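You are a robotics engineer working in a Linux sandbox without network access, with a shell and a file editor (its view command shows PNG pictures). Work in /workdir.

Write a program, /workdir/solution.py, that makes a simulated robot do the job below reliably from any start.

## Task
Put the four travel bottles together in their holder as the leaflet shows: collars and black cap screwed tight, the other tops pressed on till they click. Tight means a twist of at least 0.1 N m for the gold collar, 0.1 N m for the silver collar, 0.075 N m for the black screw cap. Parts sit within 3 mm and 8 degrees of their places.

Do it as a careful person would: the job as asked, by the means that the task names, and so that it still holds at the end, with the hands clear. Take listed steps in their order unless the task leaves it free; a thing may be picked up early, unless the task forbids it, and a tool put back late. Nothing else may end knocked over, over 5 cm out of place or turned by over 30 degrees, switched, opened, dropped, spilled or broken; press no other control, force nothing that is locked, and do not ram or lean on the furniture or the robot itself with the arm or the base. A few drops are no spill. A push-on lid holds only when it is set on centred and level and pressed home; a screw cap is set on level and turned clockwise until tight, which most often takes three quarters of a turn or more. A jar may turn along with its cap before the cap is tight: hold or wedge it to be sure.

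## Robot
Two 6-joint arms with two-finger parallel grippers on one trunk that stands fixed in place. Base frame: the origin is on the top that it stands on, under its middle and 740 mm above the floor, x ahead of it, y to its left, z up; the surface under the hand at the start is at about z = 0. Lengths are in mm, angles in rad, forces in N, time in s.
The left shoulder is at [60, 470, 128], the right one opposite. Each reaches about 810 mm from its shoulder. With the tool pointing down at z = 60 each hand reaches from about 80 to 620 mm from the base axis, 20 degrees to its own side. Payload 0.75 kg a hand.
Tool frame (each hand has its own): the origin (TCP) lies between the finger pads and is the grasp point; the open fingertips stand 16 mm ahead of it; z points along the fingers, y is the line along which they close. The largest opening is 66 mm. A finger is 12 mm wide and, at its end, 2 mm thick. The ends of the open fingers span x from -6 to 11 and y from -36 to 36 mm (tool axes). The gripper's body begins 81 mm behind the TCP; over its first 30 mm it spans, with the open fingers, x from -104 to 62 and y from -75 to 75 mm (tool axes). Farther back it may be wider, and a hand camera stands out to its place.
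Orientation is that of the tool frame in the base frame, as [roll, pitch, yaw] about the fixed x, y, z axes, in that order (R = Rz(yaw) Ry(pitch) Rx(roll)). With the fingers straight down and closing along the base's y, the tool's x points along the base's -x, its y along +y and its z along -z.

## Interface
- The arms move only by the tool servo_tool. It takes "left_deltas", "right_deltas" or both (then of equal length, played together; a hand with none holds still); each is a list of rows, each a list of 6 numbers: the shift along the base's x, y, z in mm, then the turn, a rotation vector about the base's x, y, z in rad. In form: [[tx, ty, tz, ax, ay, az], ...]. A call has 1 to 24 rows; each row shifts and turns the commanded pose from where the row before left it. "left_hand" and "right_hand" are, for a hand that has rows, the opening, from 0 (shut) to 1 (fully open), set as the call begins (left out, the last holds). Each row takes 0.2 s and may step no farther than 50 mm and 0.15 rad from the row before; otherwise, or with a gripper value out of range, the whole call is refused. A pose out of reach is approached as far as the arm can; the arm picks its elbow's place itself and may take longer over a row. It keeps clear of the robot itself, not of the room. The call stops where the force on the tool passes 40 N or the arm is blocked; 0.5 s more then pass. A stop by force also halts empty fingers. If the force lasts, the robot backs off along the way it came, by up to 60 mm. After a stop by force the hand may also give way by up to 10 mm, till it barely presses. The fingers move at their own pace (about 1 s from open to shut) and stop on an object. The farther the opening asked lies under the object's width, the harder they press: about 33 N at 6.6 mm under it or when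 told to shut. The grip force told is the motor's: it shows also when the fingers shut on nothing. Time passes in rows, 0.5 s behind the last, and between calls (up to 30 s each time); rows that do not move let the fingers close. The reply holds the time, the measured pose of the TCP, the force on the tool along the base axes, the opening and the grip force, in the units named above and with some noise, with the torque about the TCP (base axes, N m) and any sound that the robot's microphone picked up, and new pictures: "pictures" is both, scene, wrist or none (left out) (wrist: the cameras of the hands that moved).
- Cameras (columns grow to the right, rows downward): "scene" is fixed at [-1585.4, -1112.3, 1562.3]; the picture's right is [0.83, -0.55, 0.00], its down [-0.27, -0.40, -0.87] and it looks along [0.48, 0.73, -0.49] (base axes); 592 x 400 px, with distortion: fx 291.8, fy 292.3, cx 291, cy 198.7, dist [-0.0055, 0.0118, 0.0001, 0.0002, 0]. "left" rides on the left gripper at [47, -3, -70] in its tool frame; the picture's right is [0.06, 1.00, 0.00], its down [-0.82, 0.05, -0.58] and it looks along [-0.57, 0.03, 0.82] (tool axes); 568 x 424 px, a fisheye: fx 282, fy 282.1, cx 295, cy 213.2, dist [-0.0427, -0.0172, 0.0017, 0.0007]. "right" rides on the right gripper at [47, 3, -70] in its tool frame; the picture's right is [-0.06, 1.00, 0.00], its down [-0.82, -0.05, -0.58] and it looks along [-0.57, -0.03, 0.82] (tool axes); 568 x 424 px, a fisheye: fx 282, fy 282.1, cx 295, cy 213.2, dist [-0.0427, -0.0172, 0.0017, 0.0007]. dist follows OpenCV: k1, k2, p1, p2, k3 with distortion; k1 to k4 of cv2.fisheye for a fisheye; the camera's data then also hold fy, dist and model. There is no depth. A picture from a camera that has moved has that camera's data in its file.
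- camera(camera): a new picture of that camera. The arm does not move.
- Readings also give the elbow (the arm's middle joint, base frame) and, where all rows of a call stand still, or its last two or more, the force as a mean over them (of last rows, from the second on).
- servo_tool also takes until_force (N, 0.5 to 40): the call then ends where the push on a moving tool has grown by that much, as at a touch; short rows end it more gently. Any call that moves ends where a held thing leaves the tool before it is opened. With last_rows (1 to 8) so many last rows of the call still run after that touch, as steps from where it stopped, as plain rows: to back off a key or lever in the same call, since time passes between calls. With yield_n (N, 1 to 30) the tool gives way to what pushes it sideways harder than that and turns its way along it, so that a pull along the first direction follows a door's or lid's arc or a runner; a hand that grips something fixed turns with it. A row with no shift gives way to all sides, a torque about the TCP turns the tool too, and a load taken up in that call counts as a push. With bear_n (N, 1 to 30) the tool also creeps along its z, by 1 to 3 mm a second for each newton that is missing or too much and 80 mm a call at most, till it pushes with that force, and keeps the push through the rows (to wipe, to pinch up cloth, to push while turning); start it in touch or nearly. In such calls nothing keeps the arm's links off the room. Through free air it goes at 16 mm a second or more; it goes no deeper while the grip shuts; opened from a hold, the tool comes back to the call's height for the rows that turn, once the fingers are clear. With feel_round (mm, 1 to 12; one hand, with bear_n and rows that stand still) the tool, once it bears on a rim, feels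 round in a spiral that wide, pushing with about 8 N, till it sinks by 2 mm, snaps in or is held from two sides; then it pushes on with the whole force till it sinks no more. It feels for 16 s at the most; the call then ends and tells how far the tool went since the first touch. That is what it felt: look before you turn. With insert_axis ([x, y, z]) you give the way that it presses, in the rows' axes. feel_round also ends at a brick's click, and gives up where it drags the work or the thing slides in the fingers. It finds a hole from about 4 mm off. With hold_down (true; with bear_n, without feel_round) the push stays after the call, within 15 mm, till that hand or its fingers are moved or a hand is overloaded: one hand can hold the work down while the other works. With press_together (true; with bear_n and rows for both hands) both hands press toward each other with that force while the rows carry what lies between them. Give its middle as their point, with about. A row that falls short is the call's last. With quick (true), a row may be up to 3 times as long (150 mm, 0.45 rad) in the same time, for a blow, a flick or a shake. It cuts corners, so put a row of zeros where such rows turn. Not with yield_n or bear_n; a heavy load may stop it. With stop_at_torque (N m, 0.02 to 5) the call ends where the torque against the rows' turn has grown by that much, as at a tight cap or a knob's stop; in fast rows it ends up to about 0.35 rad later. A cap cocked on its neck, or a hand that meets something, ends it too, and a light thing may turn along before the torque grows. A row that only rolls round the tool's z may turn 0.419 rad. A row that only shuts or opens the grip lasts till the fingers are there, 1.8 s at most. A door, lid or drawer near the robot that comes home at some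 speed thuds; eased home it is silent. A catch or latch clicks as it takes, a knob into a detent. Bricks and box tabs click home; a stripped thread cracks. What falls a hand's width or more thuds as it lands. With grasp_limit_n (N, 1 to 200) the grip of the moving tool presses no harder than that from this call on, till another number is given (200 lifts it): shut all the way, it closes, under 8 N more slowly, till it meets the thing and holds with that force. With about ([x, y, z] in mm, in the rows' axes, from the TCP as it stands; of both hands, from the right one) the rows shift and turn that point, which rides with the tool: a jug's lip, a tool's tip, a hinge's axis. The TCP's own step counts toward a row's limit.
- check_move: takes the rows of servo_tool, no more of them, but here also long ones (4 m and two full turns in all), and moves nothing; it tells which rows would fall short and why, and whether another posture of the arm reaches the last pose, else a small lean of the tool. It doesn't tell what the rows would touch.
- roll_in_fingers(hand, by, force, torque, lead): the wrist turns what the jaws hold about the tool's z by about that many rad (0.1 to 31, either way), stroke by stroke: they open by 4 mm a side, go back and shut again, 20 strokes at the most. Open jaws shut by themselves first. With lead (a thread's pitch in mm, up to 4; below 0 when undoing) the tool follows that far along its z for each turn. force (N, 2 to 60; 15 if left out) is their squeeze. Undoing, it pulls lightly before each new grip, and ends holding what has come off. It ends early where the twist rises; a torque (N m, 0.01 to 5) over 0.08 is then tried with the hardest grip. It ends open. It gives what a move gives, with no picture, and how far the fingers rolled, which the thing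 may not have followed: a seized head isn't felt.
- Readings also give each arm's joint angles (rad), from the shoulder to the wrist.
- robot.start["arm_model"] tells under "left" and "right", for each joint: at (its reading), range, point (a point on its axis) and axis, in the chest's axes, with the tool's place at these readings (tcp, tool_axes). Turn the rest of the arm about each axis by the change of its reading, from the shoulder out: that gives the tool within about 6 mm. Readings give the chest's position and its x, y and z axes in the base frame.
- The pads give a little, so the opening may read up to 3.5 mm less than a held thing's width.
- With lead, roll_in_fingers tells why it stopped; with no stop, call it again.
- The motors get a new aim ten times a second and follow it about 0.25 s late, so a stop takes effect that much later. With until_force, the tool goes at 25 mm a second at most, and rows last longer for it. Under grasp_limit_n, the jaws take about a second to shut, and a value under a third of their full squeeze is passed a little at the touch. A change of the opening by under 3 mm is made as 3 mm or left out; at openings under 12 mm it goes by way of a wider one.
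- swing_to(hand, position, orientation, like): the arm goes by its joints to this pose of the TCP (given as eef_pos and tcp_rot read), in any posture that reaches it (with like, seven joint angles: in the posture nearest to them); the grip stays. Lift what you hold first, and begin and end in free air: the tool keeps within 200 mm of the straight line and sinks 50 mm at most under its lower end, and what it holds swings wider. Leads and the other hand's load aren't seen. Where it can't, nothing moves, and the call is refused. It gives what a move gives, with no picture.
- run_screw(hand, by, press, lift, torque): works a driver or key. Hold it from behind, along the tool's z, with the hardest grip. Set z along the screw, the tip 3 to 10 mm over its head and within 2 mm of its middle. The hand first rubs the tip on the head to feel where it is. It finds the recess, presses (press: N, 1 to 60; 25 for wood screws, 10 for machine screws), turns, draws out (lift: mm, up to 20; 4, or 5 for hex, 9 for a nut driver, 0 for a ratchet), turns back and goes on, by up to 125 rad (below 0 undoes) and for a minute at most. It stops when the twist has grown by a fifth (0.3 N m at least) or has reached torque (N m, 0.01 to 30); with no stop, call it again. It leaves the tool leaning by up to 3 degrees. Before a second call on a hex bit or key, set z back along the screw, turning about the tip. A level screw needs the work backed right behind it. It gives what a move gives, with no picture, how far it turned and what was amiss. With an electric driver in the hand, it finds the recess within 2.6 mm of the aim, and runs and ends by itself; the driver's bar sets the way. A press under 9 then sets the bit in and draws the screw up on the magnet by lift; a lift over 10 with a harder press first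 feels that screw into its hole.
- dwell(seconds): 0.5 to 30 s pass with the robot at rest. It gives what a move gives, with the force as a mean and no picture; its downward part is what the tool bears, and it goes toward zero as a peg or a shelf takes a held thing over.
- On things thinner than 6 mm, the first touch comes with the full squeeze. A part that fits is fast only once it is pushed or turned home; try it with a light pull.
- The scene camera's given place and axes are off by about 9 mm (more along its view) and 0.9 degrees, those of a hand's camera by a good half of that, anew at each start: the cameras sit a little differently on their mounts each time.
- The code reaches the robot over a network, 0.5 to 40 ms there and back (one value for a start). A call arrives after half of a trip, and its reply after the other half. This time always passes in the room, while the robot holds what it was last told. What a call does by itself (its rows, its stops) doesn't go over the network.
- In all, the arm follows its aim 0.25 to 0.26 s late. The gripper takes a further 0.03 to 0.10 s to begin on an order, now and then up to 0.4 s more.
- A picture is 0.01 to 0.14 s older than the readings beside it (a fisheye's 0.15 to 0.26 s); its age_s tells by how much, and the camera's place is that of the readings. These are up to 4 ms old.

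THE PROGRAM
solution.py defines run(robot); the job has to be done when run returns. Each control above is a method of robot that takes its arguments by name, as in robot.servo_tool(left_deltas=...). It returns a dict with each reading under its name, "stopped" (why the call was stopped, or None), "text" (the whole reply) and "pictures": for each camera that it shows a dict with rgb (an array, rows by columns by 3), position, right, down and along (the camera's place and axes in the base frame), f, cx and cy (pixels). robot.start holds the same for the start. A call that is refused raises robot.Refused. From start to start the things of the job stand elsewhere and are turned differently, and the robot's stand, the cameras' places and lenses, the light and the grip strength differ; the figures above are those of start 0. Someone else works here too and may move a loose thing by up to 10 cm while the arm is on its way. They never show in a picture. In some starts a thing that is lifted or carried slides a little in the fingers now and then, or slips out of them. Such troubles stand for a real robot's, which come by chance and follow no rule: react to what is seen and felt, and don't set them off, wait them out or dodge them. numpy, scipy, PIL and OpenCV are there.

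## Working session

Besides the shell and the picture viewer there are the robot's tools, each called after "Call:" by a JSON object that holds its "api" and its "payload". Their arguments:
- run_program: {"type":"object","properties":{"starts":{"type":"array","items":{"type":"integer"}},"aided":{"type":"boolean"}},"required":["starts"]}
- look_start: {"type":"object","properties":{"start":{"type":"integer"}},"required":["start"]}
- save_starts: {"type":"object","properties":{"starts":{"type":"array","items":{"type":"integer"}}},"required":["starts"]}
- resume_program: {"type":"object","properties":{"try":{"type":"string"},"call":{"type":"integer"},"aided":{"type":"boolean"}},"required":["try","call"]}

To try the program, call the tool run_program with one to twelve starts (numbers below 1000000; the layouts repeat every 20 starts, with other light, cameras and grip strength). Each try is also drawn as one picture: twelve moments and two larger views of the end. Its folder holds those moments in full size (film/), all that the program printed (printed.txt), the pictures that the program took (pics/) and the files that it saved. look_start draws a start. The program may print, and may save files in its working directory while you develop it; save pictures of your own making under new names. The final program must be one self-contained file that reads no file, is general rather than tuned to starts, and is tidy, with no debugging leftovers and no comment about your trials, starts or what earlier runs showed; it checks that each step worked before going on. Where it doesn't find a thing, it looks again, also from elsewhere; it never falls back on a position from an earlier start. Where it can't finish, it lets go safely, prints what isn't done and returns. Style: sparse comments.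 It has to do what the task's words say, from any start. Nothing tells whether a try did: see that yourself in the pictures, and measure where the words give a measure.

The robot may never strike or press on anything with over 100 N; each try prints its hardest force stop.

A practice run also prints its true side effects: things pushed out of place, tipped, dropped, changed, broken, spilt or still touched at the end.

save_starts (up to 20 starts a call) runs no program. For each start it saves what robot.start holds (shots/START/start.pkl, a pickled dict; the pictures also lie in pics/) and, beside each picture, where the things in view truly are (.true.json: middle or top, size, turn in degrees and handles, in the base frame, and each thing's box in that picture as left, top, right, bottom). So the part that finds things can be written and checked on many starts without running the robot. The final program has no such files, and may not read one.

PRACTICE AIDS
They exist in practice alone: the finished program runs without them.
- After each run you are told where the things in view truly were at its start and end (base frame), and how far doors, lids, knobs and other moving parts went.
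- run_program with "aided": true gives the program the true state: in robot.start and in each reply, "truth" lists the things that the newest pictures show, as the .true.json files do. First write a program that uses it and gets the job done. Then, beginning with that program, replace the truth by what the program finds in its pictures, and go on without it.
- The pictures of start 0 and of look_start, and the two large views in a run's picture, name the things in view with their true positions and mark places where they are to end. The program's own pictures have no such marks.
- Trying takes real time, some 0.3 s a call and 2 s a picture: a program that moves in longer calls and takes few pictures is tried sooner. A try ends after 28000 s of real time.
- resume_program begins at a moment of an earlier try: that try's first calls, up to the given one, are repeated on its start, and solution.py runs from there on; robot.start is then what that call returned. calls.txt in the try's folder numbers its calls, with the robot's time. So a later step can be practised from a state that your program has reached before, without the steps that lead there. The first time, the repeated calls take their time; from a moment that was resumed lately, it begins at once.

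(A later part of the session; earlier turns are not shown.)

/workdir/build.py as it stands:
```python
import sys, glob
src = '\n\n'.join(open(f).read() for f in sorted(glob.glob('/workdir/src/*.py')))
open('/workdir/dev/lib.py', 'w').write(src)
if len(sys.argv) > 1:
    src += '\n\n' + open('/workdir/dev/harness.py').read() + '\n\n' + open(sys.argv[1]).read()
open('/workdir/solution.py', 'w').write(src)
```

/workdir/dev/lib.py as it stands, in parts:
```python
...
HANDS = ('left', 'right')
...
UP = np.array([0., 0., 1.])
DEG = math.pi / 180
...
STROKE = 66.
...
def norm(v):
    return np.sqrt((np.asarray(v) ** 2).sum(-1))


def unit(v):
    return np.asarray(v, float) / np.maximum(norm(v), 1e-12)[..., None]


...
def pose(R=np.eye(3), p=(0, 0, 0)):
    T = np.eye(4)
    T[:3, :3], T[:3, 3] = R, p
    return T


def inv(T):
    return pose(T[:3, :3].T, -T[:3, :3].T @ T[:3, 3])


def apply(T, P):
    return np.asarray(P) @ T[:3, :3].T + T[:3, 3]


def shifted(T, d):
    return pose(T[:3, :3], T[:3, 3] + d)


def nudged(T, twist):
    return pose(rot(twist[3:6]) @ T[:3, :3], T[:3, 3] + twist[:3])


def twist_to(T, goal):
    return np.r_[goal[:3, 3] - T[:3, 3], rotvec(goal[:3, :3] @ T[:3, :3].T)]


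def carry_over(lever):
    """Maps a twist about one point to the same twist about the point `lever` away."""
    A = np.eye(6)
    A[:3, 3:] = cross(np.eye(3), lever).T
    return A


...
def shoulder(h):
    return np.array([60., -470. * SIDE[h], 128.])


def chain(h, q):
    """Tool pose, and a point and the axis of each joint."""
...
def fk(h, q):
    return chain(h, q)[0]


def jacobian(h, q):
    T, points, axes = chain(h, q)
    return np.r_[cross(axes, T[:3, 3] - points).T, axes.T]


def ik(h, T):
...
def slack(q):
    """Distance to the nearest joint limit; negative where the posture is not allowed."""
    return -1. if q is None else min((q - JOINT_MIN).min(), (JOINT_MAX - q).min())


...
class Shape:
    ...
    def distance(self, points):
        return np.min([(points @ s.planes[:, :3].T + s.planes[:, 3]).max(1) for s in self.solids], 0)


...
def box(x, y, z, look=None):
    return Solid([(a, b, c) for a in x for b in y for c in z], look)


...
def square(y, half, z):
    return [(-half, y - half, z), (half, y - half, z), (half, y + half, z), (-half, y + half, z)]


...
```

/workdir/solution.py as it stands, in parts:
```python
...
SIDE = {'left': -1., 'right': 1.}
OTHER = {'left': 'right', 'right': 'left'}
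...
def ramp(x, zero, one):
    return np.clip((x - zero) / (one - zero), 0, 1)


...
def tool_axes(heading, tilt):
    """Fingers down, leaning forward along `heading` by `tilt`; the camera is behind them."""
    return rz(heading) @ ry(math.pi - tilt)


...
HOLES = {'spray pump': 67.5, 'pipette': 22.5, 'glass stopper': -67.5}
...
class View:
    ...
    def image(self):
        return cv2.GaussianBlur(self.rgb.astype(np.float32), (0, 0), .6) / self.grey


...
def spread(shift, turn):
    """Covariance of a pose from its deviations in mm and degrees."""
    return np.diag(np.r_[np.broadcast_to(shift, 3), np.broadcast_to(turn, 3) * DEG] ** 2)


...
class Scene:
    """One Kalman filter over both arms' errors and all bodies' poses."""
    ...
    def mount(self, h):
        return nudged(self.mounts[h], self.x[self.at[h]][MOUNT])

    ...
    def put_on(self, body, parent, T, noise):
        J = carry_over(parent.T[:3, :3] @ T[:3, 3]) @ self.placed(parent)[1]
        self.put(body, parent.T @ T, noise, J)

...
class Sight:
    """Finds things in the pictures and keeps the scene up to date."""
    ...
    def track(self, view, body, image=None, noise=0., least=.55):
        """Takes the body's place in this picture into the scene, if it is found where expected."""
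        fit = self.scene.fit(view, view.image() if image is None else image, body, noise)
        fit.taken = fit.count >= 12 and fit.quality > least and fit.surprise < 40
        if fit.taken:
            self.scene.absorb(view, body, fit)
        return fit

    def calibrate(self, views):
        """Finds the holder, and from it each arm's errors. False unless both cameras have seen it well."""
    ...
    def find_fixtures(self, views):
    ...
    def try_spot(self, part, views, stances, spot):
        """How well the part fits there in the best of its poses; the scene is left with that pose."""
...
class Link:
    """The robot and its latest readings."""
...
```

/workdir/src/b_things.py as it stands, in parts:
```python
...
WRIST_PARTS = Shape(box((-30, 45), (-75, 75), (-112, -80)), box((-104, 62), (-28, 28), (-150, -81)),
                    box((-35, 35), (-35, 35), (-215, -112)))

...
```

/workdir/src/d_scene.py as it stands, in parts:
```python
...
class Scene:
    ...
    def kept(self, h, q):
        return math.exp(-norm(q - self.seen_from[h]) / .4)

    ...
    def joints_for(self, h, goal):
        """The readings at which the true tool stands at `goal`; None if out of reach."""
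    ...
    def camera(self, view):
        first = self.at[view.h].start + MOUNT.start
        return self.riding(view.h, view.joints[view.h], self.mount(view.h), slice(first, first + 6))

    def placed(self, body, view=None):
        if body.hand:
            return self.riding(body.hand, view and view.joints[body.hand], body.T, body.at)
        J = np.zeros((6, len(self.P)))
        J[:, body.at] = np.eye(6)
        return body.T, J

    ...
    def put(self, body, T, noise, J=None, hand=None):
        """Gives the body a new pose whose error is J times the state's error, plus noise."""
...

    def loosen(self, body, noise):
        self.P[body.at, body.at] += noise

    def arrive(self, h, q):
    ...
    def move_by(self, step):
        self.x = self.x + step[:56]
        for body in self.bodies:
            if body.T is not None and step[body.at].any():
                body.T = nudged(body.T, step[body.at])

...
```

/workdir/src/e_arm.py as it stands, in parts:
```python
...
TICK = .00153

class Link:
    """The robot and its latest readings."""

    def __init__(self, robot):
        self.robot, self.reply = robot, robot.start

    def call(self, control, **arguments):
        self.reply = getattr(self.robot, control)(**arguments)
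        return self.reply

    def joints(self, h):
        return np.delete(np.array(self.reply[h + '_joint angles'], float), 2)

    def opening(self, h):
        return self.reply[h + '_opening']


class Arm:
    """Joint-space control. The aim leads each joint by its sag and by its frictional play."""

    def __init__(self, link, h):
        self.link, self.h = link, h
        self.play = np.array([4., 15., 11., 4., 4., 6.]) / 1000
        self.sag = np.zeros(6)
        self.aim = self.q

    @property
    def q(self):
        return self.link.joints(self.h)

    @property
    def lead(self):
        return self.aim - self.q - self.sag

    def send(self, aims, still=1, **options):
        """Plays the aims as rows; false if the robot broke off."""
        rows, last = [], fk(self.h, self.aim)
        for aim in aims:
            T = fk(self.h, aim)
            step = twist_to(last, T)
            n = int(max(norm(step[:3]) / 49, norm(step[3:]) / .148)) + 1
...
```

View /workdir/runs/007_start2/film.png

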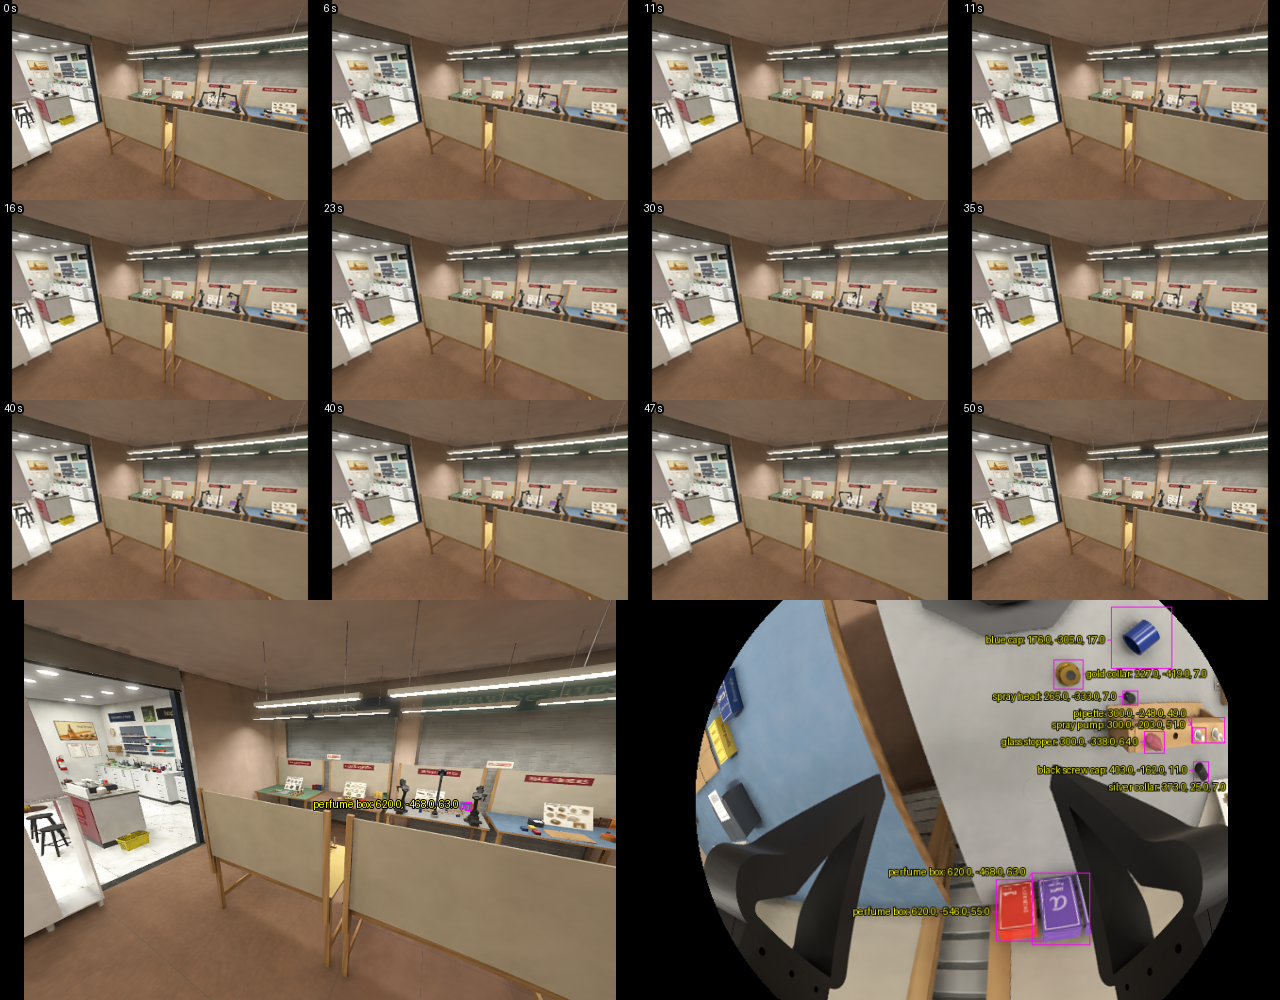

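```bash
cd /workdir && python - <<'EOF'
p='src/e_arm.py'; s=open(p).read()
s=s[:s.index("class Link:")]+'''class Link:
    """The robot and its latest readings."""

    def __init__(self, robot):
        self.robot, self.reply, self.heard = robot, robot.start, ''

    def call(self, control, **arguments):
        self.reply = getattr(self.robot, control)(**arguments)
        self.heard += ' '.join(line for line in self.reply['text'].splitlines() if 'sound' in line)
        return self.reply

    def joints(self, h):
        return np.delete(np.array(self.reply[h + '_joint angles'], float), 2)

    def opening(self, h):
        return self.reply[h + '_opening']


def paced(length, top):
    """Shares of the way after each row: a brisk start and a gentle arrival, so that no joint overshoots."""
    start, end = (.3, .6), (.04, .12, .25, .45, .7)
    for n in range(1, 999):
        steps = np.full(n, top)
        steps[:2] = np.minimum(steps[:2], start[:n])
        steps[::-1][:5] = np.minimum(steps[::-1][:5], end[:n])
        if steps.sum() >= length:
            break
    return np.cumsum(steps) / steps.sum()


def in_rows(twist):
    return np.maximum(norm(twist[..., :3]) / 48, norm(twist[..., 3:]) / .145)


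class Arm:
    """Joint-space control. The aim leads each joint by its sag and by its frictional play."""

    def __init__(self, link, h):
        self.link, self.h = link, h
        self.play = np.array([4., 15., 11., 4., 4., 6.]) / 1000
        self.sag = np.zeros(6)
        self.aim = self.q

    @property
    def q(self):
        return self.link.joints(self.h)

    @property
    def lead(self):
        return self.aim - self.q - self.sag

    def forget_aim(self):
        self.aim = self.q + self.sag

    def send(self, aims, still=1, opening=None, pictures='none', **options):
        """Plays the aims as rows; false if the robot broke off."""
        rows, last = [], fk(self.h, self.aim)
        for aim in aims:
            T = fk(self.h, aim)
            step = twist_to(last, T)
            n = int(in_rows(step) / 1.02) + 1
            rows += [(step / n).tolist()] * n
            last, self.aim = T, aim
        rows += [[0.] * 6] * still
        if opening is not None:
            options[self.h + '_hand'] = min(1., opening / STROKE)
        for k in range(0, len(rows), 24):
            reply = self.link.call('servo_tool', **{self.h + '_deltas': rows[k:k + 24]}, **options,
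                                   pictures=pictures if k + 24 >= len(rows) else 'none')
            if reply['stopped'] or 'as far as the arm can' in reply['text']:
                self.forget_aim()
                return False
        return True

    def follow(self, path, free=True, **options):
        """Takes the joints through `path`. In free air the sag and the play are learnt on the way."""
        start, before = self.q, self.lead
        lead, turned, aims = np.clip(before, -self.play, self.play), start, []
        for q in path:
            going = abs(q - turned) > .6 * TICK
            lead = np.where(going, np.sign(q - turned) * self.play, lead)
            turned = np.where(going, q, turned)
            aims.append(q + self.sag + lead)
        if not self.send(aims, **options):
            return False
        if free:
            moved = self.q - start
            slid = (abs(moved) > 1.5 * TICK) & (moved * lead > 0) | (abs(moved) > .1)
            excess = self.lead - np.where(slid, lead, np.clip(self.lead, -self.play, self.play))
            if abs(moved).max() < .15:
                wider = .2 * excess * np.sign(lead) * (lead * before < 0)
                self.play = np.clip(self.play + wider, .001, .04)
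                excess -= wider * np.sign(lead)
            self.sag = self.sag + .7 * excess
        return True

    def run(self, postures, speed=1., **options):
        """Follows the line through the postures at `speed` times the longest row."""
        postures = np.array([self.q, *postures])
        poses = [fk(self.h, q) for q in postures]
        way = np.cumsum([0] + [in_rows(twist_to(a, b)) + 1e-6 for a, b in zip(poses, poses[1:])])
        at = paced(way[-1], speed) * way[-1]
        return self.follow(np.array([np.interp(at, way, column) for column in postures.T]).T, **options)
'''
open(p,'w').write(s)
p='src/d_scene.py'; s=open(p).read()
s=s.replace('''        return math.exp(-norm(q - self.seen_from[h]) / .4)''','''        moved = norm(q - self.seen_from[h])
        return math.exp(-(moved + .03 * (moved > 0)) / .4)''')
s=s.replace('''    def loosen(self''','''    def let_go(self, body, noise):
        self.arrive(body.hand, self.link.joints(body.hand))
        T, J = self.placed(body)
        self.put(body, T, noise, J)

    def know(self, body, H, miss, sigma):
        """Takes in that H times a twist of the body's pose should be `miss`."""
        PH = self.P[:, body.at] @ H.T
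        gain = PH @ np.linalg.inv(H @ PH[body.at] + np.diag(np.square(sigma)))
        self.move_by(gain @ miss)
        self.P = self.P - gain @ PH.T

    def loosen(self''')
open(p,'w').write(s)
p='src/b_things.py'; s=open(p).read()
s=s.replace('''                    box((-35, 35), (-35, 35), (-215, -112)))''','''                    box((-35, 35), (-35, 35), (-215, -112)), box((30, 66), (-22, 22), (-90, -64)))''')
open(p,'w').write(s)
EOF
cat > src/f_room.py <<'EOF'
# ---------------------------------------------------------------- keeping clear

def finger_points():
    depth, points = (-16, 36, 52, 80), []
    for z in (16, 12, 8, 3, -3, -10, -18, -27, -36, -46, -56, -68):
        x0, x1, y0, y1 = (np.interp(-z, depth, v) for v in
                          ((-2, -22, -26, -24), (10, 21, 26, 24), (0, 5, 7, 7), (2.5, 24, 27, 27)))
        points += [(x, y, z) for x in np.linspace(x0, x1, 3 if z > -15 else 4) for y in (y0, y1)]
    return np.array(points)


def skin(shape, spacing):
    points = []
    for solid in shape.solids:
        low, high = solid.corners.min(0), solid.corners.max(0)
        grid = np.stack(np.meshgrid(*[np.linspace(a, b, int((b - a) / spacing) + 2) for a, b in zip(low, high)]), -1)
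        points.append(grid[((grid == low) | (grid == high)).any(-1)])
    return np.vstack(points)


FINGER_POINTS, WRIST_POINTS = finger_points(), skin(WRIST_PARTS, 24)
STANDING = [(Shape(turned(None, (0, 55), (900, 55), n=12)), np.eye(4))] + [
    (Shape(turned(None, (0, 100), (25, 100), n=12), turned(None, (25, 65), (170, 65), n=12)),
     pose(p=shoulder(h) * [1, 1, 0])) for h in HANDS]


def distance_to(points, shapes, limit):
    """Each point's distance to the nearest of the placed shapes, where that is under `limit`."""
    nearest, low, high = np.full(len(points), float(limit)), points.min(0) - limit, points.max(0) + limit
    for shape, T in shapes:
        centre, half = apply(T, shape.centre), abs(T[:3, :3]) @ (shape.high - shape.centre)
        if (centre + half > low).all() and (centre - half < high).all():
            near = np.nonzero((abs(points - centre) < half + limit).all(1))[0]
            if len(near):
                nearest[near] = np.minimum(nearest[near], shape.distance((points[near] - T[:3, 3]) @ T[:3, :3]))
    return nearest


class Room:
    """How far a hand keeps from everything else."""

    def __init__(self, scene):
        self.scene, self.unknown = scene, []

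    def shapes(self, skip=()):
        return STANDING + self.unknown + [(b.shape, b.T) for b in self.scene.bodies
                                          if b.T is not None and not b.hand and b not in skip]

    def gap(self, tool, opening, skip=(), load=None, floor=0., limit=20.):
        """The least clearance of the hand, and of its load (a shape and its pose in the tool), in mm."""
        fingers = FINGER_POINTS + [0, opening / 2, 0]
        near = np.vstack([fingers, fingers * [1, -1, 1]] + ([apply(load[1], load[0].corners[::2])] if load else []))
        near, far = apply(tool, near), apply(tool, WRIST_POINTS)
        points, room = np.vstack([near, far]), np.r_[np.zeros(len(near)), np.full(len(far), 6.)]
        return min((distance_to(points, self.shapes(skip), limit + 6) - room).min(), limit,
                   near[:, 2].min() + floor, far[:, 2].min() - 6)

    def arm_gap(self, h, q):
        _, joints, _ = chain(h, q)
        points = joints[2] + np.linspace(0, 1, 9)[:, None] * (joints[3] - joints[2])
        return min(distance_to(points, self.shapes()[len(STANDING):], 70).min(), points[:, 2].min()) - 45
EOF
cat > src/g_hand.py <<'EOF'
# ---------------------------------------------------------------- one hand

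PAD = np.array([3.5, 0, 10.])
LIGHT_JOINTS = [0, 3, 4, 5]


class Trouble(Exception):
    pass


def between(a, b, step=.04):
    n = int(abs(b - a).max() / step) + 1
    return [a + (b - a) * k / n for k in range(1, n + 1)]


class Hand:
    """Moves in the scene's true coordinates."""

    def __init__(self, link, h, sight, room):
        self.link, self.h, self.sight, self.scene, self.room = link, h, sight, sight.scene, room
        self.arm = Arm(link, h)

    @property
    def tool(self):
        return self.scene.tool(self.h)[0]

    @property
    def opening(self):
        return self.link.opening(self.h)

    @property
    def held(self):
        return next((b for b in self.scene.bodies if b.hand == self.h and b.T is not None), None)

    def gap_at(self, q, opening):
        load = self.held and (self.held.shape, self.held.T)
        return min(self.room.gap(self.scene.tool(self.h, q)[0], opening, load=load), self.room.arm_gap(self.h, q))

    def raised(self, q, by):
        """The posture that much higher, drawn in toward the shoulder as far as need be."""
        T = fk(self.h, q)
        inward = unit((shoulder(self.h) - T[:3, 3]) * [1, 1, 0])
        for back in (0, 25, 50, 80, -40, 120) if by else ():
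            higher = ik(self.h, shifted(T, by * UP + back * inward))
            if slack(higher) > 0:
                return higher
        return q

    def route(self, goal, opening):
        start, best = self.arm.q, (-np.inf, None)
        ends = [(fk(self.h, q)[:3, 3], .6 * self.gap_at(q, opening)) for q in (start, goal)]
        for z, via in [(z, via) for via in (False, True) for z in (0, 110, 160, 210, 270, 330)]:
            a, b = (self.raised(q, max(0, z - p[2])) for q, (p, _) in zip((start, goal), ends))
            middle = (a + b) / 2
            corners = [start, a, self.raised(np.r_[middle[0], -.3, 1.7, 0, 1.5, middle[5]], 0) if via else middle, b, goal]
            path = [q for u, v in zip(corners, corners[1:]) for q in between(u, v)]
            spare = 1.
            for q in path:
                here = fk(self.h, q)[:3, 3]
                wanted = min([16] + [gap + .15 * norm(here - p) for p, gap in ends])
                spare = min(spare, self.gap_at(q, opening) - wanted)
                if spare < min(best[0], 0):
                    break
            if spare > best[0]:
                best = spare, path
            if spare >= 0:
                break
        if best[0] < -10:
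            raise Trouble('no clear way')
        return best[1]

    def travel(self, goal, opening=None, look=False):
        """Takes the joints to `goal` through free air."""
        path = self.route(goal, max(self.opening, opening or 0))
        if not self.arm.run(path, .75 if self.held else .95, opening=opening, pictures='wrist' if look else 'none'):
            raise Trouble('stopped on the way')

    def line_to(self, goal):
        start = self.tool
        twist = twist_to(start, goal)
        n = int(max(norm(twist[:3]) / 8, norm(twist[3:]) / .05)) + 1
        path = [self.scene.joints_for(self.h, nudged(start, twist * k / n)) for k in range(1, n + 1)]
        if any(q is None for q in path):
            raise Trouble('out of reach')
        return path

    def move(self, goal, speed=.35, look=False, **options):
        return self.arm.run(self.line_to(goal), speed, pictures='wrist' if look else 'none', **options)

    def rise(self, by, **options):
        return self.move(shifted(self.tool, by * UP), **options)

    def miss(self, goal, point):
        """The twist from the tool's pose to `goal`, about a point that rides with the tool."""
        return twist_to(self.tool @ pose(p=point), goal @ pose(p=point))

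    def settle(self, goal, point=PAD, within=.5, height=1.5, tries=4):
        """Brings the point over its goal. Small errors go to the light joints, which have little friction."""
        weights = np.array([1, 1, .15, 30, 30, 30])
        for _ in range(tries):
            miss = self.miss(goal, point)
            if norm(miss[:2]) < within and abs(miss[2]) < height and norm(miss[3:]) < 1.5 * DEG:
                return True
            J = (carry_over(self.tool[:3, :3] @ point) @ jacobian(self.h, self.arm.q))[:, LIGHT_JOINTS]
            step = np.linalg.lstsq(J * weights[:, None], miss * weights, rcond=None)[0]
            left = miss - J @ step
            if abs(left[2]) < height and norm(left[3:]) < 1.2 * DEG:
                q = self.arm.q
                q[LIGHT_JOINTS] += step
                self.arm.run([q], .1)
            else:
                self.move(goal, .2)
        return norm(self.miss(goal, point)[:2]) < 2 * within

    def view(self):
        """The picture that came with the last move, or a new one."""
        pictures = self.link.reply.get('pictures', {})
        picture = pictures.pop(self.h, None) or self.link.robot.camera(camera=self.h)['pictures'][self.h]
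        return self.scene.view(self.h, picture)

    def grip(self, opening, force=200, rows=3, look=False):
        self.arm.send([], rows, opening, 'wrist' if look else 'none', grasp_limit_n=force)
EOF
python build.py && python -c "
import sys; sys.path.insert(0,'/workdir/dev')
from rp import *
print(len(FINGER_POINTS),len(WRIST_POINTS)); print(paced(.1,.35),paced(1,.35),paced(6,.95))"
```

```text
84 312
[0.75 1.  ] [0.28 0.61 0.85 0.96 1.  ] [0.05 0.14 0.3  0.45 0.6  0.75 0.86 0.93 0.97 0.99 1.  ]
```

```bash
cd /workdir && cat > src/h_desk.py <<'EOF'
# ---------------------------------------------------------------- looking round with both hands

# Tool stations for the right hand (mirrored for the left): x, y, z, heading, tilt.
STATIONS = [(250, -110, 230, 25, 0), (300, -20, 210, 55, 15), (170, -60, 200, 0, 20), (400, -130, 220, 10, 0),
            (470, -300, 220, 0, 10), (400, -430, 220, -15, 0), (260, -380, 220, 0, -5), (140, -240, 220, 20, -12)]
PARKED = (250, -480, 260, 0, 0)


def station(h, x, y, z, heading, tilt):
    return ik(h, pose(tool_axes(SIDE[h] * heading * DEG, tilt * DEG), [x, SIDE[h] * y, z]))


def strain(q):
    """How awkward a posture is."""
    return 3 * ramp(slack(q), .25, 0) ** 2 + .25 * q[3] ** 2 + .04 * q[5] ** 2 + ramp(q[4], .7, .15)


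class Desk:
    """Both hands. Only one works at a time, while the other is parked."""

    def __init__(self, robot):
        self.link = Link(robot)
        self.sight = Sight(self.link)
        self.scene, self.parts = self.sight.scene, self.sight.parts
        self.room = Room(self.scene)
        self.hands = {h: Hand(self.link, h, self.sight, self.room) for h in HANDS}
        self.active = 'left'

    def use(self, h):
        if h != self.active:
            self.hands[self.active].travel(station(self.active, *PARKED), STROKE)
            self.active = h
        return self.hands[h]

    def survey(self):
        views = []
        for h in (OTHER[self.active], self.active):
            hand = self.use(h)
            for place in STATIONS:
                hand.travel(station(h, *place), STROKE, look=True)
                views.append(hand.view())
        return views

    def look_at(self, point, headings, distance=130., slopes=(35, 50, 20)):
        """Takes a camera that far from the point, looking along one of the headings; None if neither can get there."""
        best = np.inf, None, None
        for h in HANDS:
            for heading in headings:
                for k, slope in enumerate(slopes):
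                    for aside in (0, -20, 20):
                        sightline = tool_axes(heading, slope * DEG)[:, 2]
                        R = tool_axes(heading + aside * DEG, (slope - 25) * DEG)
                        tool = pose(R, point - distance * sightline - R @ self.scene.mount(h)[:3, 3])
                        q = ik(h, tool)
                        if slack(q) > .05:
                            cost = strain(q) + .4 * k + .3 * abs(aside) / 20 + .7 * (h != self.active)
                            q = self.scene.joints_for(h, tool) if cost < best[0] else None
                            if q is not None and self.hands[h].gap_at(q, STROKE) > 12:
                                best = cost, h, q
        if best[1]:
            hand = self.use(best[1])
            hand.travel(best[2], STROKE, look=True)
            return hand.view()
EOF
cat > dev/harness.py <<'EOF'
import pickle as _pk, sys as _sys, time as _time, traceback as _tb
np.set_printoptions(precision=2, suppress=True, linewidth=220)
REC = None
class Rec:
    def __init__(s, robot):
        global REC; REC = s
        s._r = robot; s.start = robot.start; s.Refused = robot.Refused; s.f = open('calls.pkl', 'wb'); s.n = 0; s.truth = {}; s.last = robot.start; s.g = open('looks.pkl', 'wb'); s.ctl = open('ctl.txt', 'w', buffering=1)
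        _pk.dump(('start', {}, robot.start), s.f)
        for t in robot.start.get('truth') or []: s.truth[t['name']] = t
    def __getattr__(s, name):
        def call(**k):
            r = getattr(s._r, name)(**k); s.n += 1
            _pk.dump((name, k, r), s.f); s.f.flush()
            for t in r.get('truth') or []: s.truth[t['name']] = t
            if 'time_s' in r: s.last = r
            if r.get('stopped'): print('   STOP', s.n, name, r['stopped'])
            for l in r.get('text', '').splitlines():
                if not l.startswith(('time_s', 'left_', 'right_', 'chest', 'left joints', 'right joints')) and name != 'camera' and l.strip(): print('   TEXT', s.n, l[:300])
            return r
        return call
def log(*a): print(f'[{REC.n} {REC.last["time_s"]:.0f}s]', *a)
_follow = Arm.follow
def _f(s, path, free=True, **o):
    q0 = s.q; ok = _follow(s, path, free, **o)
    print(REC.n, s.h[0], len(path), int(free), 'mv', ((path[-1]-q0)*1e3).round().astype(int), 'err', ((s.q-path[-1])*1e3).round().astype(int), 'mm', twist_to(fk(s.h,path[-1]),fk(s.h,s.q))[:3].round(1), 'sag', (s.sag*1e3).round().astype(int), 'play', (s.play*1e3).round().astype(int), file=REC.ctl)
    return ok
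Arm.follow = _f
_view = Scene.view
def _v(s, h, p):
    v = _view(s, h, p); v.idx = REC.n; return v
Scene.view = _v
def note(scene, view, tag=''):
    _pk.dump((view.idx, view.h, tag, scene.x.copy(), dict(scene.seen_from), [(b.T, b.hand) for b in scene.bodies]), REC.g); REC.g.flush()
def harness(main):
    def run(robot):
        out = _sys.stdout; _sys.stdout = open('out.txt', 'w', buffering=1); t = _time.process_time()
        try: main(Rec(robot))
        except Exception: _tb.print_exc(file=_sys.stdout); print(_tb.format_exc()[-600:], file=out)
        print('cpu', _time.process_time() - t); _sys.stdout = out
    return run
def dev_setup(d):
    """survey, then truth-assisted spots"""
    V = d.survey(); sg, sc = d.sight, d.scene; tr = REC.truth
    log('cal', sg.calibrate(V), sg.find_fixtures(V))
    if sg.rack.T is None:
        sc.put(sg.rack, pose(p=[tr['spray pump']['centre'][0], tr['spray pump']['centre'][1]-67.5+3, 0]), spread((5,5,0),(0,0,1.5)))
        print([round(sg.track(v, sg.rack, least=.4).quality,2) for v in sg.nearest(V, sg.rack.T[:3,3], 8)])
    if sg.leaflet.T is None: sc.put(sg.leaflet, pose(p=[tr['bottle leaflet']['centre'][0]-96.5, tr['bottle leaflet']['centre'][1], 0]), spread(0,0))
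    d.room.unknown = [(Shape(box((-25,25),(-200,200),(0,130))), pose(p=[sg.rack.T[0,3]+320, -480, 0])), (Shape(box((700,800),(-900,900),(0,900))), np.eye(4))]
    for n, y in HOLES.items(): sc.put_on(d.parts[n], sg.rack, pose(p=[0, y, {'spray pump':8,'pipette':12,'glass stopper':28}[n]]), spread((1,1,.3),(1,1,0)))
    off = apply(sg.rack.T, [0,67.5,0])[:2] - tr['spray pump']['centre'][:2]
    for n, p in d.parts.items():
        if n in HOLES: continue
        if n not in tr: print('no truth', n); continue
        s = sg.try_spot(p, V, [p.usual], np.array(tr[n]['centre'][:2]) + off*.7)
        print('   %-16s %.2f' % (n, s), None if p.T is None else p.middle - tr[n]['centre'])
    return V
EOF
cat > dev/m_inspect.py <<'EOF'
def main(robot):
    d = Desk(robot); V = dev_setup(d); sg, sc = d.sight, d.scene
    for n, p in sorted(d.parts.items(), key=lambda x: 0 if x[1].T is None else -x[1].T[1,3]):
        if p.T is None: continue
        if p.usual: a = math.atan2(p.T[1,2], p.T[0,2]); hs = [[a], [a+math.pi], [a+math.pi/2, a-math.pi/2]]
        else: hs = [np.radians([-90,-60,-120,180]), np.radians([0, 20,-20]), np.radians([90,60,120,180])]
        for k, H in enumerate(hs):
            pt = p.middle + [0,0,25*(n in HOLES)]
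            try: v = d.look_at(pt, H, 125, (65,50,35) if k == 1 and not p.usual else (45,60,30))
            except Trouble as e: log(n, e); continue
            if v is None: log(n, k, 'no vantage'); continue
            im = v.image(); sg.track(v, sg.holder, im); sg.track(v, sg.rack, im)
            f = sg.track(v, p, im, least=.4); log(n, k, v.h, 'q %.2f n %d' % (f.quality, f.count), f.taken); note(sc, v, n)
run = harness(main)
EOF
python build.py dev/m_inspect.py && cat > dev/fake.py <<'EOF'
"""kinematic stand-in robot that replays nothing: only for catching coding errors before a run"""
EOF
python -c "import ast;ast.parse(open('/workdir/solution.py').read())"
```

```text
(no output)
```

Call:
{"api": "run_program", "payload": {"starts": [0,2,11,14], "aided": true}}

```text
start 0: the program ran to its end; ended at 237 s after 63 calls; force stops 0; side effects: none; picture: runs/008_start0/film.png
truly, at the start (base frame, mm): spray bottle middle [425.0, -16.0, 37.0], turned 166.0 degrees; dropper bottle middle [235.0, 13.0, 34.0], turned 124.0 degrees; roller bottle middle [357.0, -87.0, 37.0], turned -92.0 degrees; dabber bottle middle [369.0, 64.0, 27.0], turned -19.0 degrees; spray pump middle [350.0, -303.0, 51.0], turned -90.0 degrees; pipette middle [350.0, -348.0, 49.0], turned -90.0 degrees; gold collar middle [553.0, -352.0, 7.0], turned 139.0 degrees; spray head middle [127.0, -56.0, 7.0], turned -122.0 degrees; blue cap middle [403.0, -427.0, 17.0], turned 68.0 degrees; silver collar middle [383.0, 147.0, 7.0], turned -143.0 degrees; red bulb middle [427.0, -186.0, 9.0], turned -10.0 degrees; roller ball middle [455.0, -284.0, 7.0], turned -92.0 degrees; black screw cap middle [347.0, -191.0, 11.0], turned -135.0 degrees; glass stopper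 middle [350.0, -438.0, 64.0], turned -90.0 degrees; bottle leaflet middle [599.0, -80.0, 133.0], turned -90.0 degrees
truly, at the end (base frame, mm): spray bottle middle [425.0, -16.0, 37.0], turned 166.0 degrees; dropper bottle middle [235.0, 13.0, 34.0], turned 124.0 degrees; roller bottle middle [357.0, -87.0, 37.0], turned -92.0 degrees; dabber bottle middle [369.0, 64.0, 27.0], turned -19.0 degrees; spray pump middle [350.0, -303.0, 51.0], turned -90.0 degrees; pipette middle [350.0, -348.0, 49.0], turned -90.0 degrees; gold collar middle [553.0, -352.0, 7.0], turned 139.0 degrees; blue cap middle [403.0, -427.0, 17.0], turned 68.0 degrees; silver collar middle [383.0, 147.0, 7.0], turned -143.0 degrees; red bulb middle [427.0, -186.0, 9.0], turned -10.0 degrees; roller ball middle [455.0, -284.0, 7.0], turned -92.0 degrees; black screw cap middle [347.0, -191.0, 11.0], turned -135.0 degrees; glass stopper middle [350.0, -438.0, 64.0], turned -90.0 degrees; perfume box middle [670.0, -490.0, 63.0], turned -89.0 degrees; perfume box middle [670.0, -568.0, 63.0], turned -92.0 degrees; perfume box middle [670.0, -646.0, 55.0], turned -88.0 degrees

start 2: the program ran to its end; ended at 240 s after 66 calls; force stops 0; side effects: none; picture: runs/008_start2/film.png
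truly, at the start (base frame, mm): spray bottle middle [124.0, 193.0, 37.0], turned 160.0 degrees; dropper bottle middle [123.0, -6.0, 34.0], turned 22.0 degrees; roller bottle middle [375.0, 295.0, 37.0], turned 6.0 degrees; dabber bottle middle [279.0, 296.0, 27.0], turned 120.0 degrees; spray pump middle [300.0, -203.0, 51.0], turned -90.0 degrees; pipette middle [300.0, -248.0, 49.0], turned -90.0 degrees; gold collar middle [227.0, -419.0, 7.0], turned 127.0 degrees; spray head middle [265.0, -333.0, 7.0], turned -33.0 degrees; blue cap middle [176.0, -305.0, 17.0], turned -57.0 degrees; silver collar middle [373.0, 25.0, 7.0], turned 80.0 degrees; red bulb middle [368.0, 104.0, 9.0], turned -15.0 degrees; roller ball middle [173.0, -77.0, 7.0], turned -85.0 degrees; black screw cap middle [403.0, -162.0, 11.0], turned -134.0 degrees; glass stopper middle [300.0, -338.0, 64.0], turned -90.0 degrees; bottle leaflet middle [540.0, 95.0, 133.0], turned -93.0 degrees; perfume box middle [620.0, -390.0, 63.0], turned -89.0 degrees
truly, at the end (base frame, mm): spray bottle middle [124.0, 193.0, 37.0], turned 160.0 degrees; dropper bottle middle [123.0, -6.0, 34.0], turned 22.0 degrees; roller bottle middle [375.0, 295.0, 37.0], turned 6.0 degrees; dabber bottle middle [279.0, 296.0, 27.0], turned 120.0 degrees; spray pump middle [300.0, -203.0, 51.0], turned -90.0 degrees; pipette middle [300.0, -248.0, 49.0], turned -90.0 degrees; gold collar middle [227.0, -419.0, 7.0], turned 127.0 degrees; spray head middle [265.0, -333.0, 7.0], turned -33.0 degrees; blue cap middle [176.0, -305.0, 17.0], turned -57.0 degrees; roller ball middle [173.0, -77.0, 7.0], turned -85.0 degrees; glass stopper middle [300.0, -338.0, 64.0], turned -90.0 degrees; perfume box middle [620.0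, -468.0, 63.0], turned -92.0 degrees; perfume box middle [620.0, -390.0, 63.0], turned -89.0 degrees

start 11: the program ran to its end; ended at 291 s after 79 calls; force stops 0; side effects: none; picture: runs/008_start11/film.png
truly, at the start (base frame, mm): spray bottle middle [231.0, 231.0, 37.0], turned 109.0 degrees; dropper bottle middle [83.0, 89.0, 34.0], turned 32.0 degrees; roller bottle middle [472.0, 44.0, 37.0], turned 58.0 degrees; dabber bottle middle [325.0, 447.0, 27.0], turned 22.0 degrees; spray pump middle [350.0, -203.0, 51.0], turned -90.0 degrees; pipette middle [350.0, -248.0, 49.0], turned -90.0 degrees; gold collar middle [186.0, -67.0, 7.0], turned 95.0 degrees; spray head middle [299.0, -326.0, 7.0], turned -137.0 degrees; blue cap middle [421.0, -102.0, 17.0], turned -173.0 degrees; silver collar middle [342.0, -38.0, 7.0], turned 165.0 degrees; red bulb middle [342.0, 45.0, 9.0], turned 143.0 degrees; roller ball middle [458.0, -197.0, 7.0], turned -122.0 degrees; black screw cap middle [172.0, -261.0, 11.0], turned -123.0 degrees; glass stopper middle [350.0, -338.0, 64.0], turned -90.0 degrees; bottle leaflet middle [602.0, 22.0, 133.0], turned -91.0 degrees
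truly, at the end (base frame, mm): spray bottle middle [231.0, 231.0, 37.0], turned 109.0 degrees; dropper bottle middle [83.0, 89.0, 34.0], turned 32.0 degrees; roller bottle middle [472.0, 44.0, 37.0], turned 58.0 degrees; spray pump middle [350.0, -203.0, 51.0], turned -90.0 degrees; pipette middle [350.0, -248.0, 49.0], turned -90.0 degrees; gold collar middle [186.0, -67.0, 7.0], turned 95.0 degrees; spray head middle [299.0, -326.0, 7.0], turned -137.0 degrees; blue cap middle [421.0, -102.0, 17.0], turned -173.0 degrees; silver collar middle [342.0, -37.0, 7.0], turned 165.0 degrees; red bulb middle [341.0, 44.0, 9.0], turned -133.0 degrees; roller ball middle [458.0, -197.0, 7.0], turned -122.0 degrees; black screw cap middle [172.0, -261.0, 11.0], turned -123.0 degrees; glass stopper middle [350.0, -338.0, 64.0], turned -90.0 degrees; perfume box middle [670.0, -390.0, 63.0], turned -89.0 degrees; perfume box middle [670.0, -468.0, 63.0], turned -92.0 degrees; perfume box middle [670.0, -546.0, 55.0], turned -88.0 degrees

start 14: the program ran to its end; ended at 268 s after 71 calls; force stops 0; side effects: none; picture: runs/008_start14/film.png
truly, at the start (base frame, mm): spray bottle middle [267.0, 322.0, 37.0], turned -32.0 degrees; dropper bottle middle [208.0, 148.0, 34.0], turned 59.0 degrees; roller bottle middle [396.0, -71.0, 37.0], turned 175.0 degrees; dabber bottle middle [352.0, 63.0, 27.0], turned -130.0 degrees; spray pump middle [350.0, -253.0, 51.0], turned -90.0 degrees; pipette middle [350.0, -298.0, 49.0], turned -90.0 degrees; gold collar middle [255.0, -439.0, 7.0], turned 122.0 degrees; spray head middle [354.0, -69.0, 7.0], turned 146.0 degrees; blue cap middle [297.0, -291.0, 17.0], turned -118.0 degrees; silver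 collar middle [312.0, 201.0, 7.0], turned -179.0 degrees; red bulb middle [358.0, 305.0, 9.0], turned -157.0 degrees; roller ball middle [163.0, -169.0, 7.0], turned -148.0 degrees; black screw cap middle [201.0, -94.0, 11.0], turned 76.0 degrees; glass stopper middle [350.0, -388.0, 64.0], turned -90.0 degrees; bottle leaflet middle [599.0, -30.0, 133.0], turned -90.0 degrees; perfume box middle [670.0, -440.0, 63.0], turned -89.0 degrees
truly, at the end (base frame, mm): spray bottle middle [267.0, 322.0, 37.0], turned -32.0 degrees; dropper bottle middle [208.0, 148.0, 34.0], turned 59.0 degrees; roller bottle middle [396.0, -71.0, 37.0], turned 175.0 degrees; dabber bottle middle [352.0, 63.0, 27.0], turned -130.0 degrees; spray pump middle [350.0, -253.0, 51.0], turned -90.0 degrees; pipette middle [350.0, -298.0, 49.0], turned -90.0 degrees; gold collar middle [255.0, -439.0, 7.0], turned 122.0 degrees; spray head middle [354.0, -69.0, 7.0], turned 146.0 degrees; blue cap middle [297.0, -291.0, 17.0], turned -118.0 degrees; silver collar middle [312.0, 201.0, 7.0], turned -179.0 degrees; red bulb middle [347.0, 243.0, 9.0], turned 158.0 degrees; roller ball middle [163.0, -169.0, 7.0], turned -148.0 degrees; black screw cap middle [201.0, -94.0, 11.0], turned 76.0 degrees; glass stopper middle [350.0, -388.0, 64.0], turned -90.0 degrees; perfume box middle [670.0, -440.0, 63.0], turned -89.0 degrees; perfume box middle [670.0, -518.0, 63.0], turned -92.0 degrees
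```

```bash
cd /workdir && cat runs/008_start14/out.txt; grep -h "bulb\|cal\|cpu\|STOP\|TEXT" runs/008_start{0,2,11}/out.txt; sed -n 18,40p runs/008_start14/ctl.txt
```

```text
[18 48s] cal True True
   spray bottle     0.85 [-2.27  1.02 -0.02]
   dropper bottle   0.90 [-3.45  1.41 -0.04]
   roller bottle    0.89 [-3.27  1.05 -0.1 ]
   dabber bottle    0.89 [-3.45  1.99 -0.04]
   blue cap         0.89 [-3.95  0.64 -0.07]
   gold collar      0.85 [-3.35  1.9   0.01]
   red bulb         0.94 [-4.42  2.78 -0.04]
   black screw cap  0.95 [-4.69  1.87 -0.04]
   silver collar    0.88 [-4.11  2.31 -0.02]
   spray head       0.94 [-4.66  1.57  0.  ]
   roller ball      0.84 [-4.96  1.16  0.01]
[19 57s] spray bottle 0 left q 0.77 n 168 True
[20 62s] spray bottle 1 left q 0.76 n 176 True
[21 66s] spray bottle 2 left q 0.71 n 173 True
[22 69s] red bulb 0 left q 0.00 n 69 False
[24 76s] red bulb 1 left q 0.00 n 69 False
[26 85s] red bulb 2 left q 0.00 n 67 False
[28 92s] silver collar 0 left q 0.80 n 92 True
[29 97s] silver collar 1 left q 0.87 n 92 True
[30 101s] silver collar 2 left q 0.86 n 92 True
[32 108s] dropper bottle 0 left q 0.82 n 149 True
[33 114s] dropper bottle 1 left q 0.83 n 151 True
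[35 122s] dropper bottle 2 left q 0.81 n 150 True
[36 127s] dabber bottle 0 left q 0.83 n 142 True
[37 132s] dabber bottle 1 left q 0.78 n 93 True
[38 135s] dabber bottle 2 left q 0.82 n 143 True
[40 141s] spray head 0 left q 0.99 n 34 True
[41 145s] spray head 1 left q 0.97 n 42 True
[44 157s] spray head 2 right q 0.00 n 0 False
[46 166s] roller bottle 0 right q 0.92 n 148 True
[47 169s] roller bottle 1 right q 0.80 n 147 True
[48 173s] roller bottle 2 right q 0.90 n 150 True
[49 176s] black screw cap 0 right q 0.97 n 86 True
[51 185s] black screw cap 1 left q 0.96 n 86 True
[52 191s] black screw cap 2 left q 0.95 n 80 True
[55 203s] roller ball 0 right q 0.58 n 49 True
[57 211s] roller ball 1 right q 0.86 n 56 True
[58 215s] roller ball 2 right q 0.68 n 52 True
[60 222s] spray pump 0 right q 0.76 n 57 True
[61 225s] spray pump 1 right q 0.82 n 87 True
[62 230s] spray pump 2 right q 0.72 n 47 True
[62 230s] blue cap 0 no vantage
[62 230s] blue cap 1 no vantage
[62 230s] blue cap 2 no vantage
[63 235s] pipette 0 right q 0.83 n 33 True
[64 240s] pipette 1 right q 0.73 n 57 True
[65 242s] pipette 2 right q 0.74 n 31 True
[66 248s] glass stopper 0 right q 0.80 n 62 True
[67 250s] glass stopper 1 right q 0.79 n 66 True
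[68 255s] glass stopper 2 right q 0.82 n 57 True
[69 260s] gold collar 0 right q 0.71 n 110 True
[70 264s] gold collar 1 right q 0.67 n 112 True
[71 268s] gold collar 2 right q 0.57 n 112 True
cpu 10.835428626
[18 49s] cal True True
   red bulb         0.93 [ 1.11  2.99 -0.  ]
[40 143s] red bulb 0 right q 0.80 n 70 True
[42 151s] red bulb 1 right q 0.86 n 69 True
[43 156s] red bulb 2 right q 0.85 n 65 True
cpu 10.535142889
[18 48s] cal True False
   red bulb         0.93 [-5.17 -2.03 -0.03]
[29 99s] red bulb 0 left q 0.79 n 71 True
[31 106s] red bulb 1 left q 0.89 n 70 True
[32 111s] red bulb 2 left q 0.84 n 66 True
   TEXT 64 right hand out of reach, approached as far as the arm can: row 21 (row 21: the arm would meet the robot's body; short by 17.0 mm and 0.0 rad)
cpu 11.184741361999999
[18 49s] cal True True
   red bulb         0.93 [-1.36  0.76 -0.03]
[32 101s] red bulb 0 left q 0.91 n 41 True
[34 110s] red bulb 1 right q 0.83 n 57 True
[34 110s] red bulb 2 no vantage
cpu 11.64552999
18 l 9 1 mv [731 133 -81 115  27 370] err [10 15 -8 -8  3 18] mm [ 0.2 -2.3 -1.5] sag [  1   4   9  -2 -13  -9] play [ 4 15 11  4  4  6]
19 l 13 1 mv [ -808  -185   678   289  -908 -1830] err [-24   0   7  18  32 -39] mm [-5.8  3.2 -2.4] sag [ 18   4   4 -14 -36  18] play [ 4 15 11  4  4  6]
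20 l 19 1 mv [ 1011   217     0 -1170   237  3161] err [ 34 -13  15 -17 -10  19] mm [-3.9 -3.4  0.2] sag [ -6  13  -6  -2 -29   5] play [ 4 15 11  4  4  6]
21 l 13 1 mv [-407  110 -310  501  113  -56] err [  6   7  -2 -19   0  19] mm [ 2.2  0.2 -0.6] sag [-10   7  -5  11 -29   0] play [ 4 15 11  4  4  6]
22 l 12 1 mv [ -410   157  -137   274  -241 -1165] err [ -9  -5  15   9 -30   4] mm [ 1.4  1.2 -1.8] sag [ -4  11 -15   6  -8  -3] play [ 4 15 11  4  4  6]
24 l 28 1 mv [ -226   286  -353   320   405 -3532] err [ -4  35 -40   1  44   2] mm [ 3.1 -0.3 -1.6] sag [ -1 -13  13   5 -39  -4] play [ 4 15 11  4  4  6]
26 l 40 1 mv [ 327  -19   11 -413    6 5198] err [  8 -28  24 -17  -6   6] mm [-3.6  3.2  4.9] sag [ -6   7  -4  16 -35  -8] play [ 4 15 11  4  4  6]
28 l 31 1 mv [  -61  -246   388   629  -588 -3993] err [-18  -4  -1  26   2 -18] mm [4.1 1.4 3.1] sag [  7  10  -3  -2 -36   4] play [ 4 15 11  4  4  6]
29 l 19 1 mv [  508   -23    68 -1059   -28  2814] err [ 12  -1  14 -11 -30  14] mm [-3.6 -3.5 -2.5] sag [ -2  10 -13   6 -15  -6] play [ 4 15 11  4  4  6]
30 l 16 1 mv [ -49  259 -424  282  505  717] err [  9  13  -1 -17  -4  16] mm [ 0.1 -0.7 -4.1] sag [ -8   1 -13  18 -12 -17] play [ 4 15 11  4  4  6]
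32 l 29 1 mv [  -75  -417   435   650  -486 -3061] err [-22   5 -10  47  20 -48] mm [ 1.7 -1.6  2.8] sag [  7  -2  -6 -15 -26  17] play [ 4 15 11  4  4  6]
33 l 20 1 mv [  681   212   -80 -1182   337  2994] err [ 20  -6  12 -31 -18  33] mm [-3.4 -3.9  1.1] sag [ -7   2  -6   7 -13  -6] play [ 4 15 11  4  4  6]
35 l 34 1 mv [ -720   170  -423  1146   274 -4485] err [ -8  22 -18   6  30  -1] mm [ 0.9  1.  -2.1] sag [ -1 -13   7   2 -35  -5] play [ 4 15 11  4  4  6]
36 l 22 1 mv [ -22   -1   14 -217 -616 2122] err [ -6 -13  33  33 -40 -33] mm [-1.4  1.8 -1.5] sag [  3  -4 -16 -21  -7  18] play [ 4 15 11  4  4  6]
37 l 18 1 mv [ 385  278 -313 -855  548 2171] err [ 12   2   6 -35  -5  29] mm [ 0.4 -2.3  1. ] sag [ -5  -6 -20   4  -3  -2] play [ 4 15 11  4  4  6]
38 l 11 1 mv [-190  161 -454  490  337  212] err [  6   4 -16 -15  10   2] mm [ 0.9 -1.7  2.8] sag [ -9  -9  -9  15 -11  -4] play [ 4 15 11  4  4  6]
40 l 24 1 mv [ -135    -5    90   407  -616 -2476] err [-15  -2  13  47  -9 -27] mm [ 1.1  1.6 -1.4] sag [  2  -8 -18 -18  -4  15] play [ 4 15 11  4  4  6]
41 l 16 1 mv [ 154  120 -280 -309  417 1461] err [  5 -15  31 -25 -31  23] mm [ 1.9  0.8 -0.2] sag [ -2   3 -40   0  17  -1] play [ 4 15 11  4  4  6]
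42 l 19 1 mv [-1149 -1353  1072    79   403 -1095] err [-12  -8 -51  12  37 -15] mm [-1.  -0.1 16.6] sag [ 7  8 -4 -9 -9 10] play [ 4 15 11  4  4  6]
44 r 29 1 mv [  870  1330  -935   286  -154 -2273] err [ 10  44 -18 -17  35  23] mm [ -5.8  -3.8 -16.5] sag [  8 -21  25  -2 -40  -2] play [ 4 15 11  4  4  6]
46 r 41 1 mv [ 178  -43  -80 -540   -9 4395] err [ 14  -8  33 -22 -32   3] mm [-2.6  1.8 -4.5] sag [ -2 -16  17  14 -17  -4] play [ 4 15 11  4  4  6]
47 r 10 1 mv [ 145 -183  457 -423 -359 -254] err [  0 -16  37   1 -22  -2] mm [-3.4 -4.3 -3.2] sag [-3 -5 -9 13 -2 -3] play [ 4 15 11  4  4  6]
48 r 16 1 mv [ -332  -192   163   850  -387 -2084] err [-10  -3   5  43   3 -26] mm [-1.6 -0.3  0.6] sag [  5  -2 -12 -17  -4  15] play [ 4 15 11  4  4  6]
```

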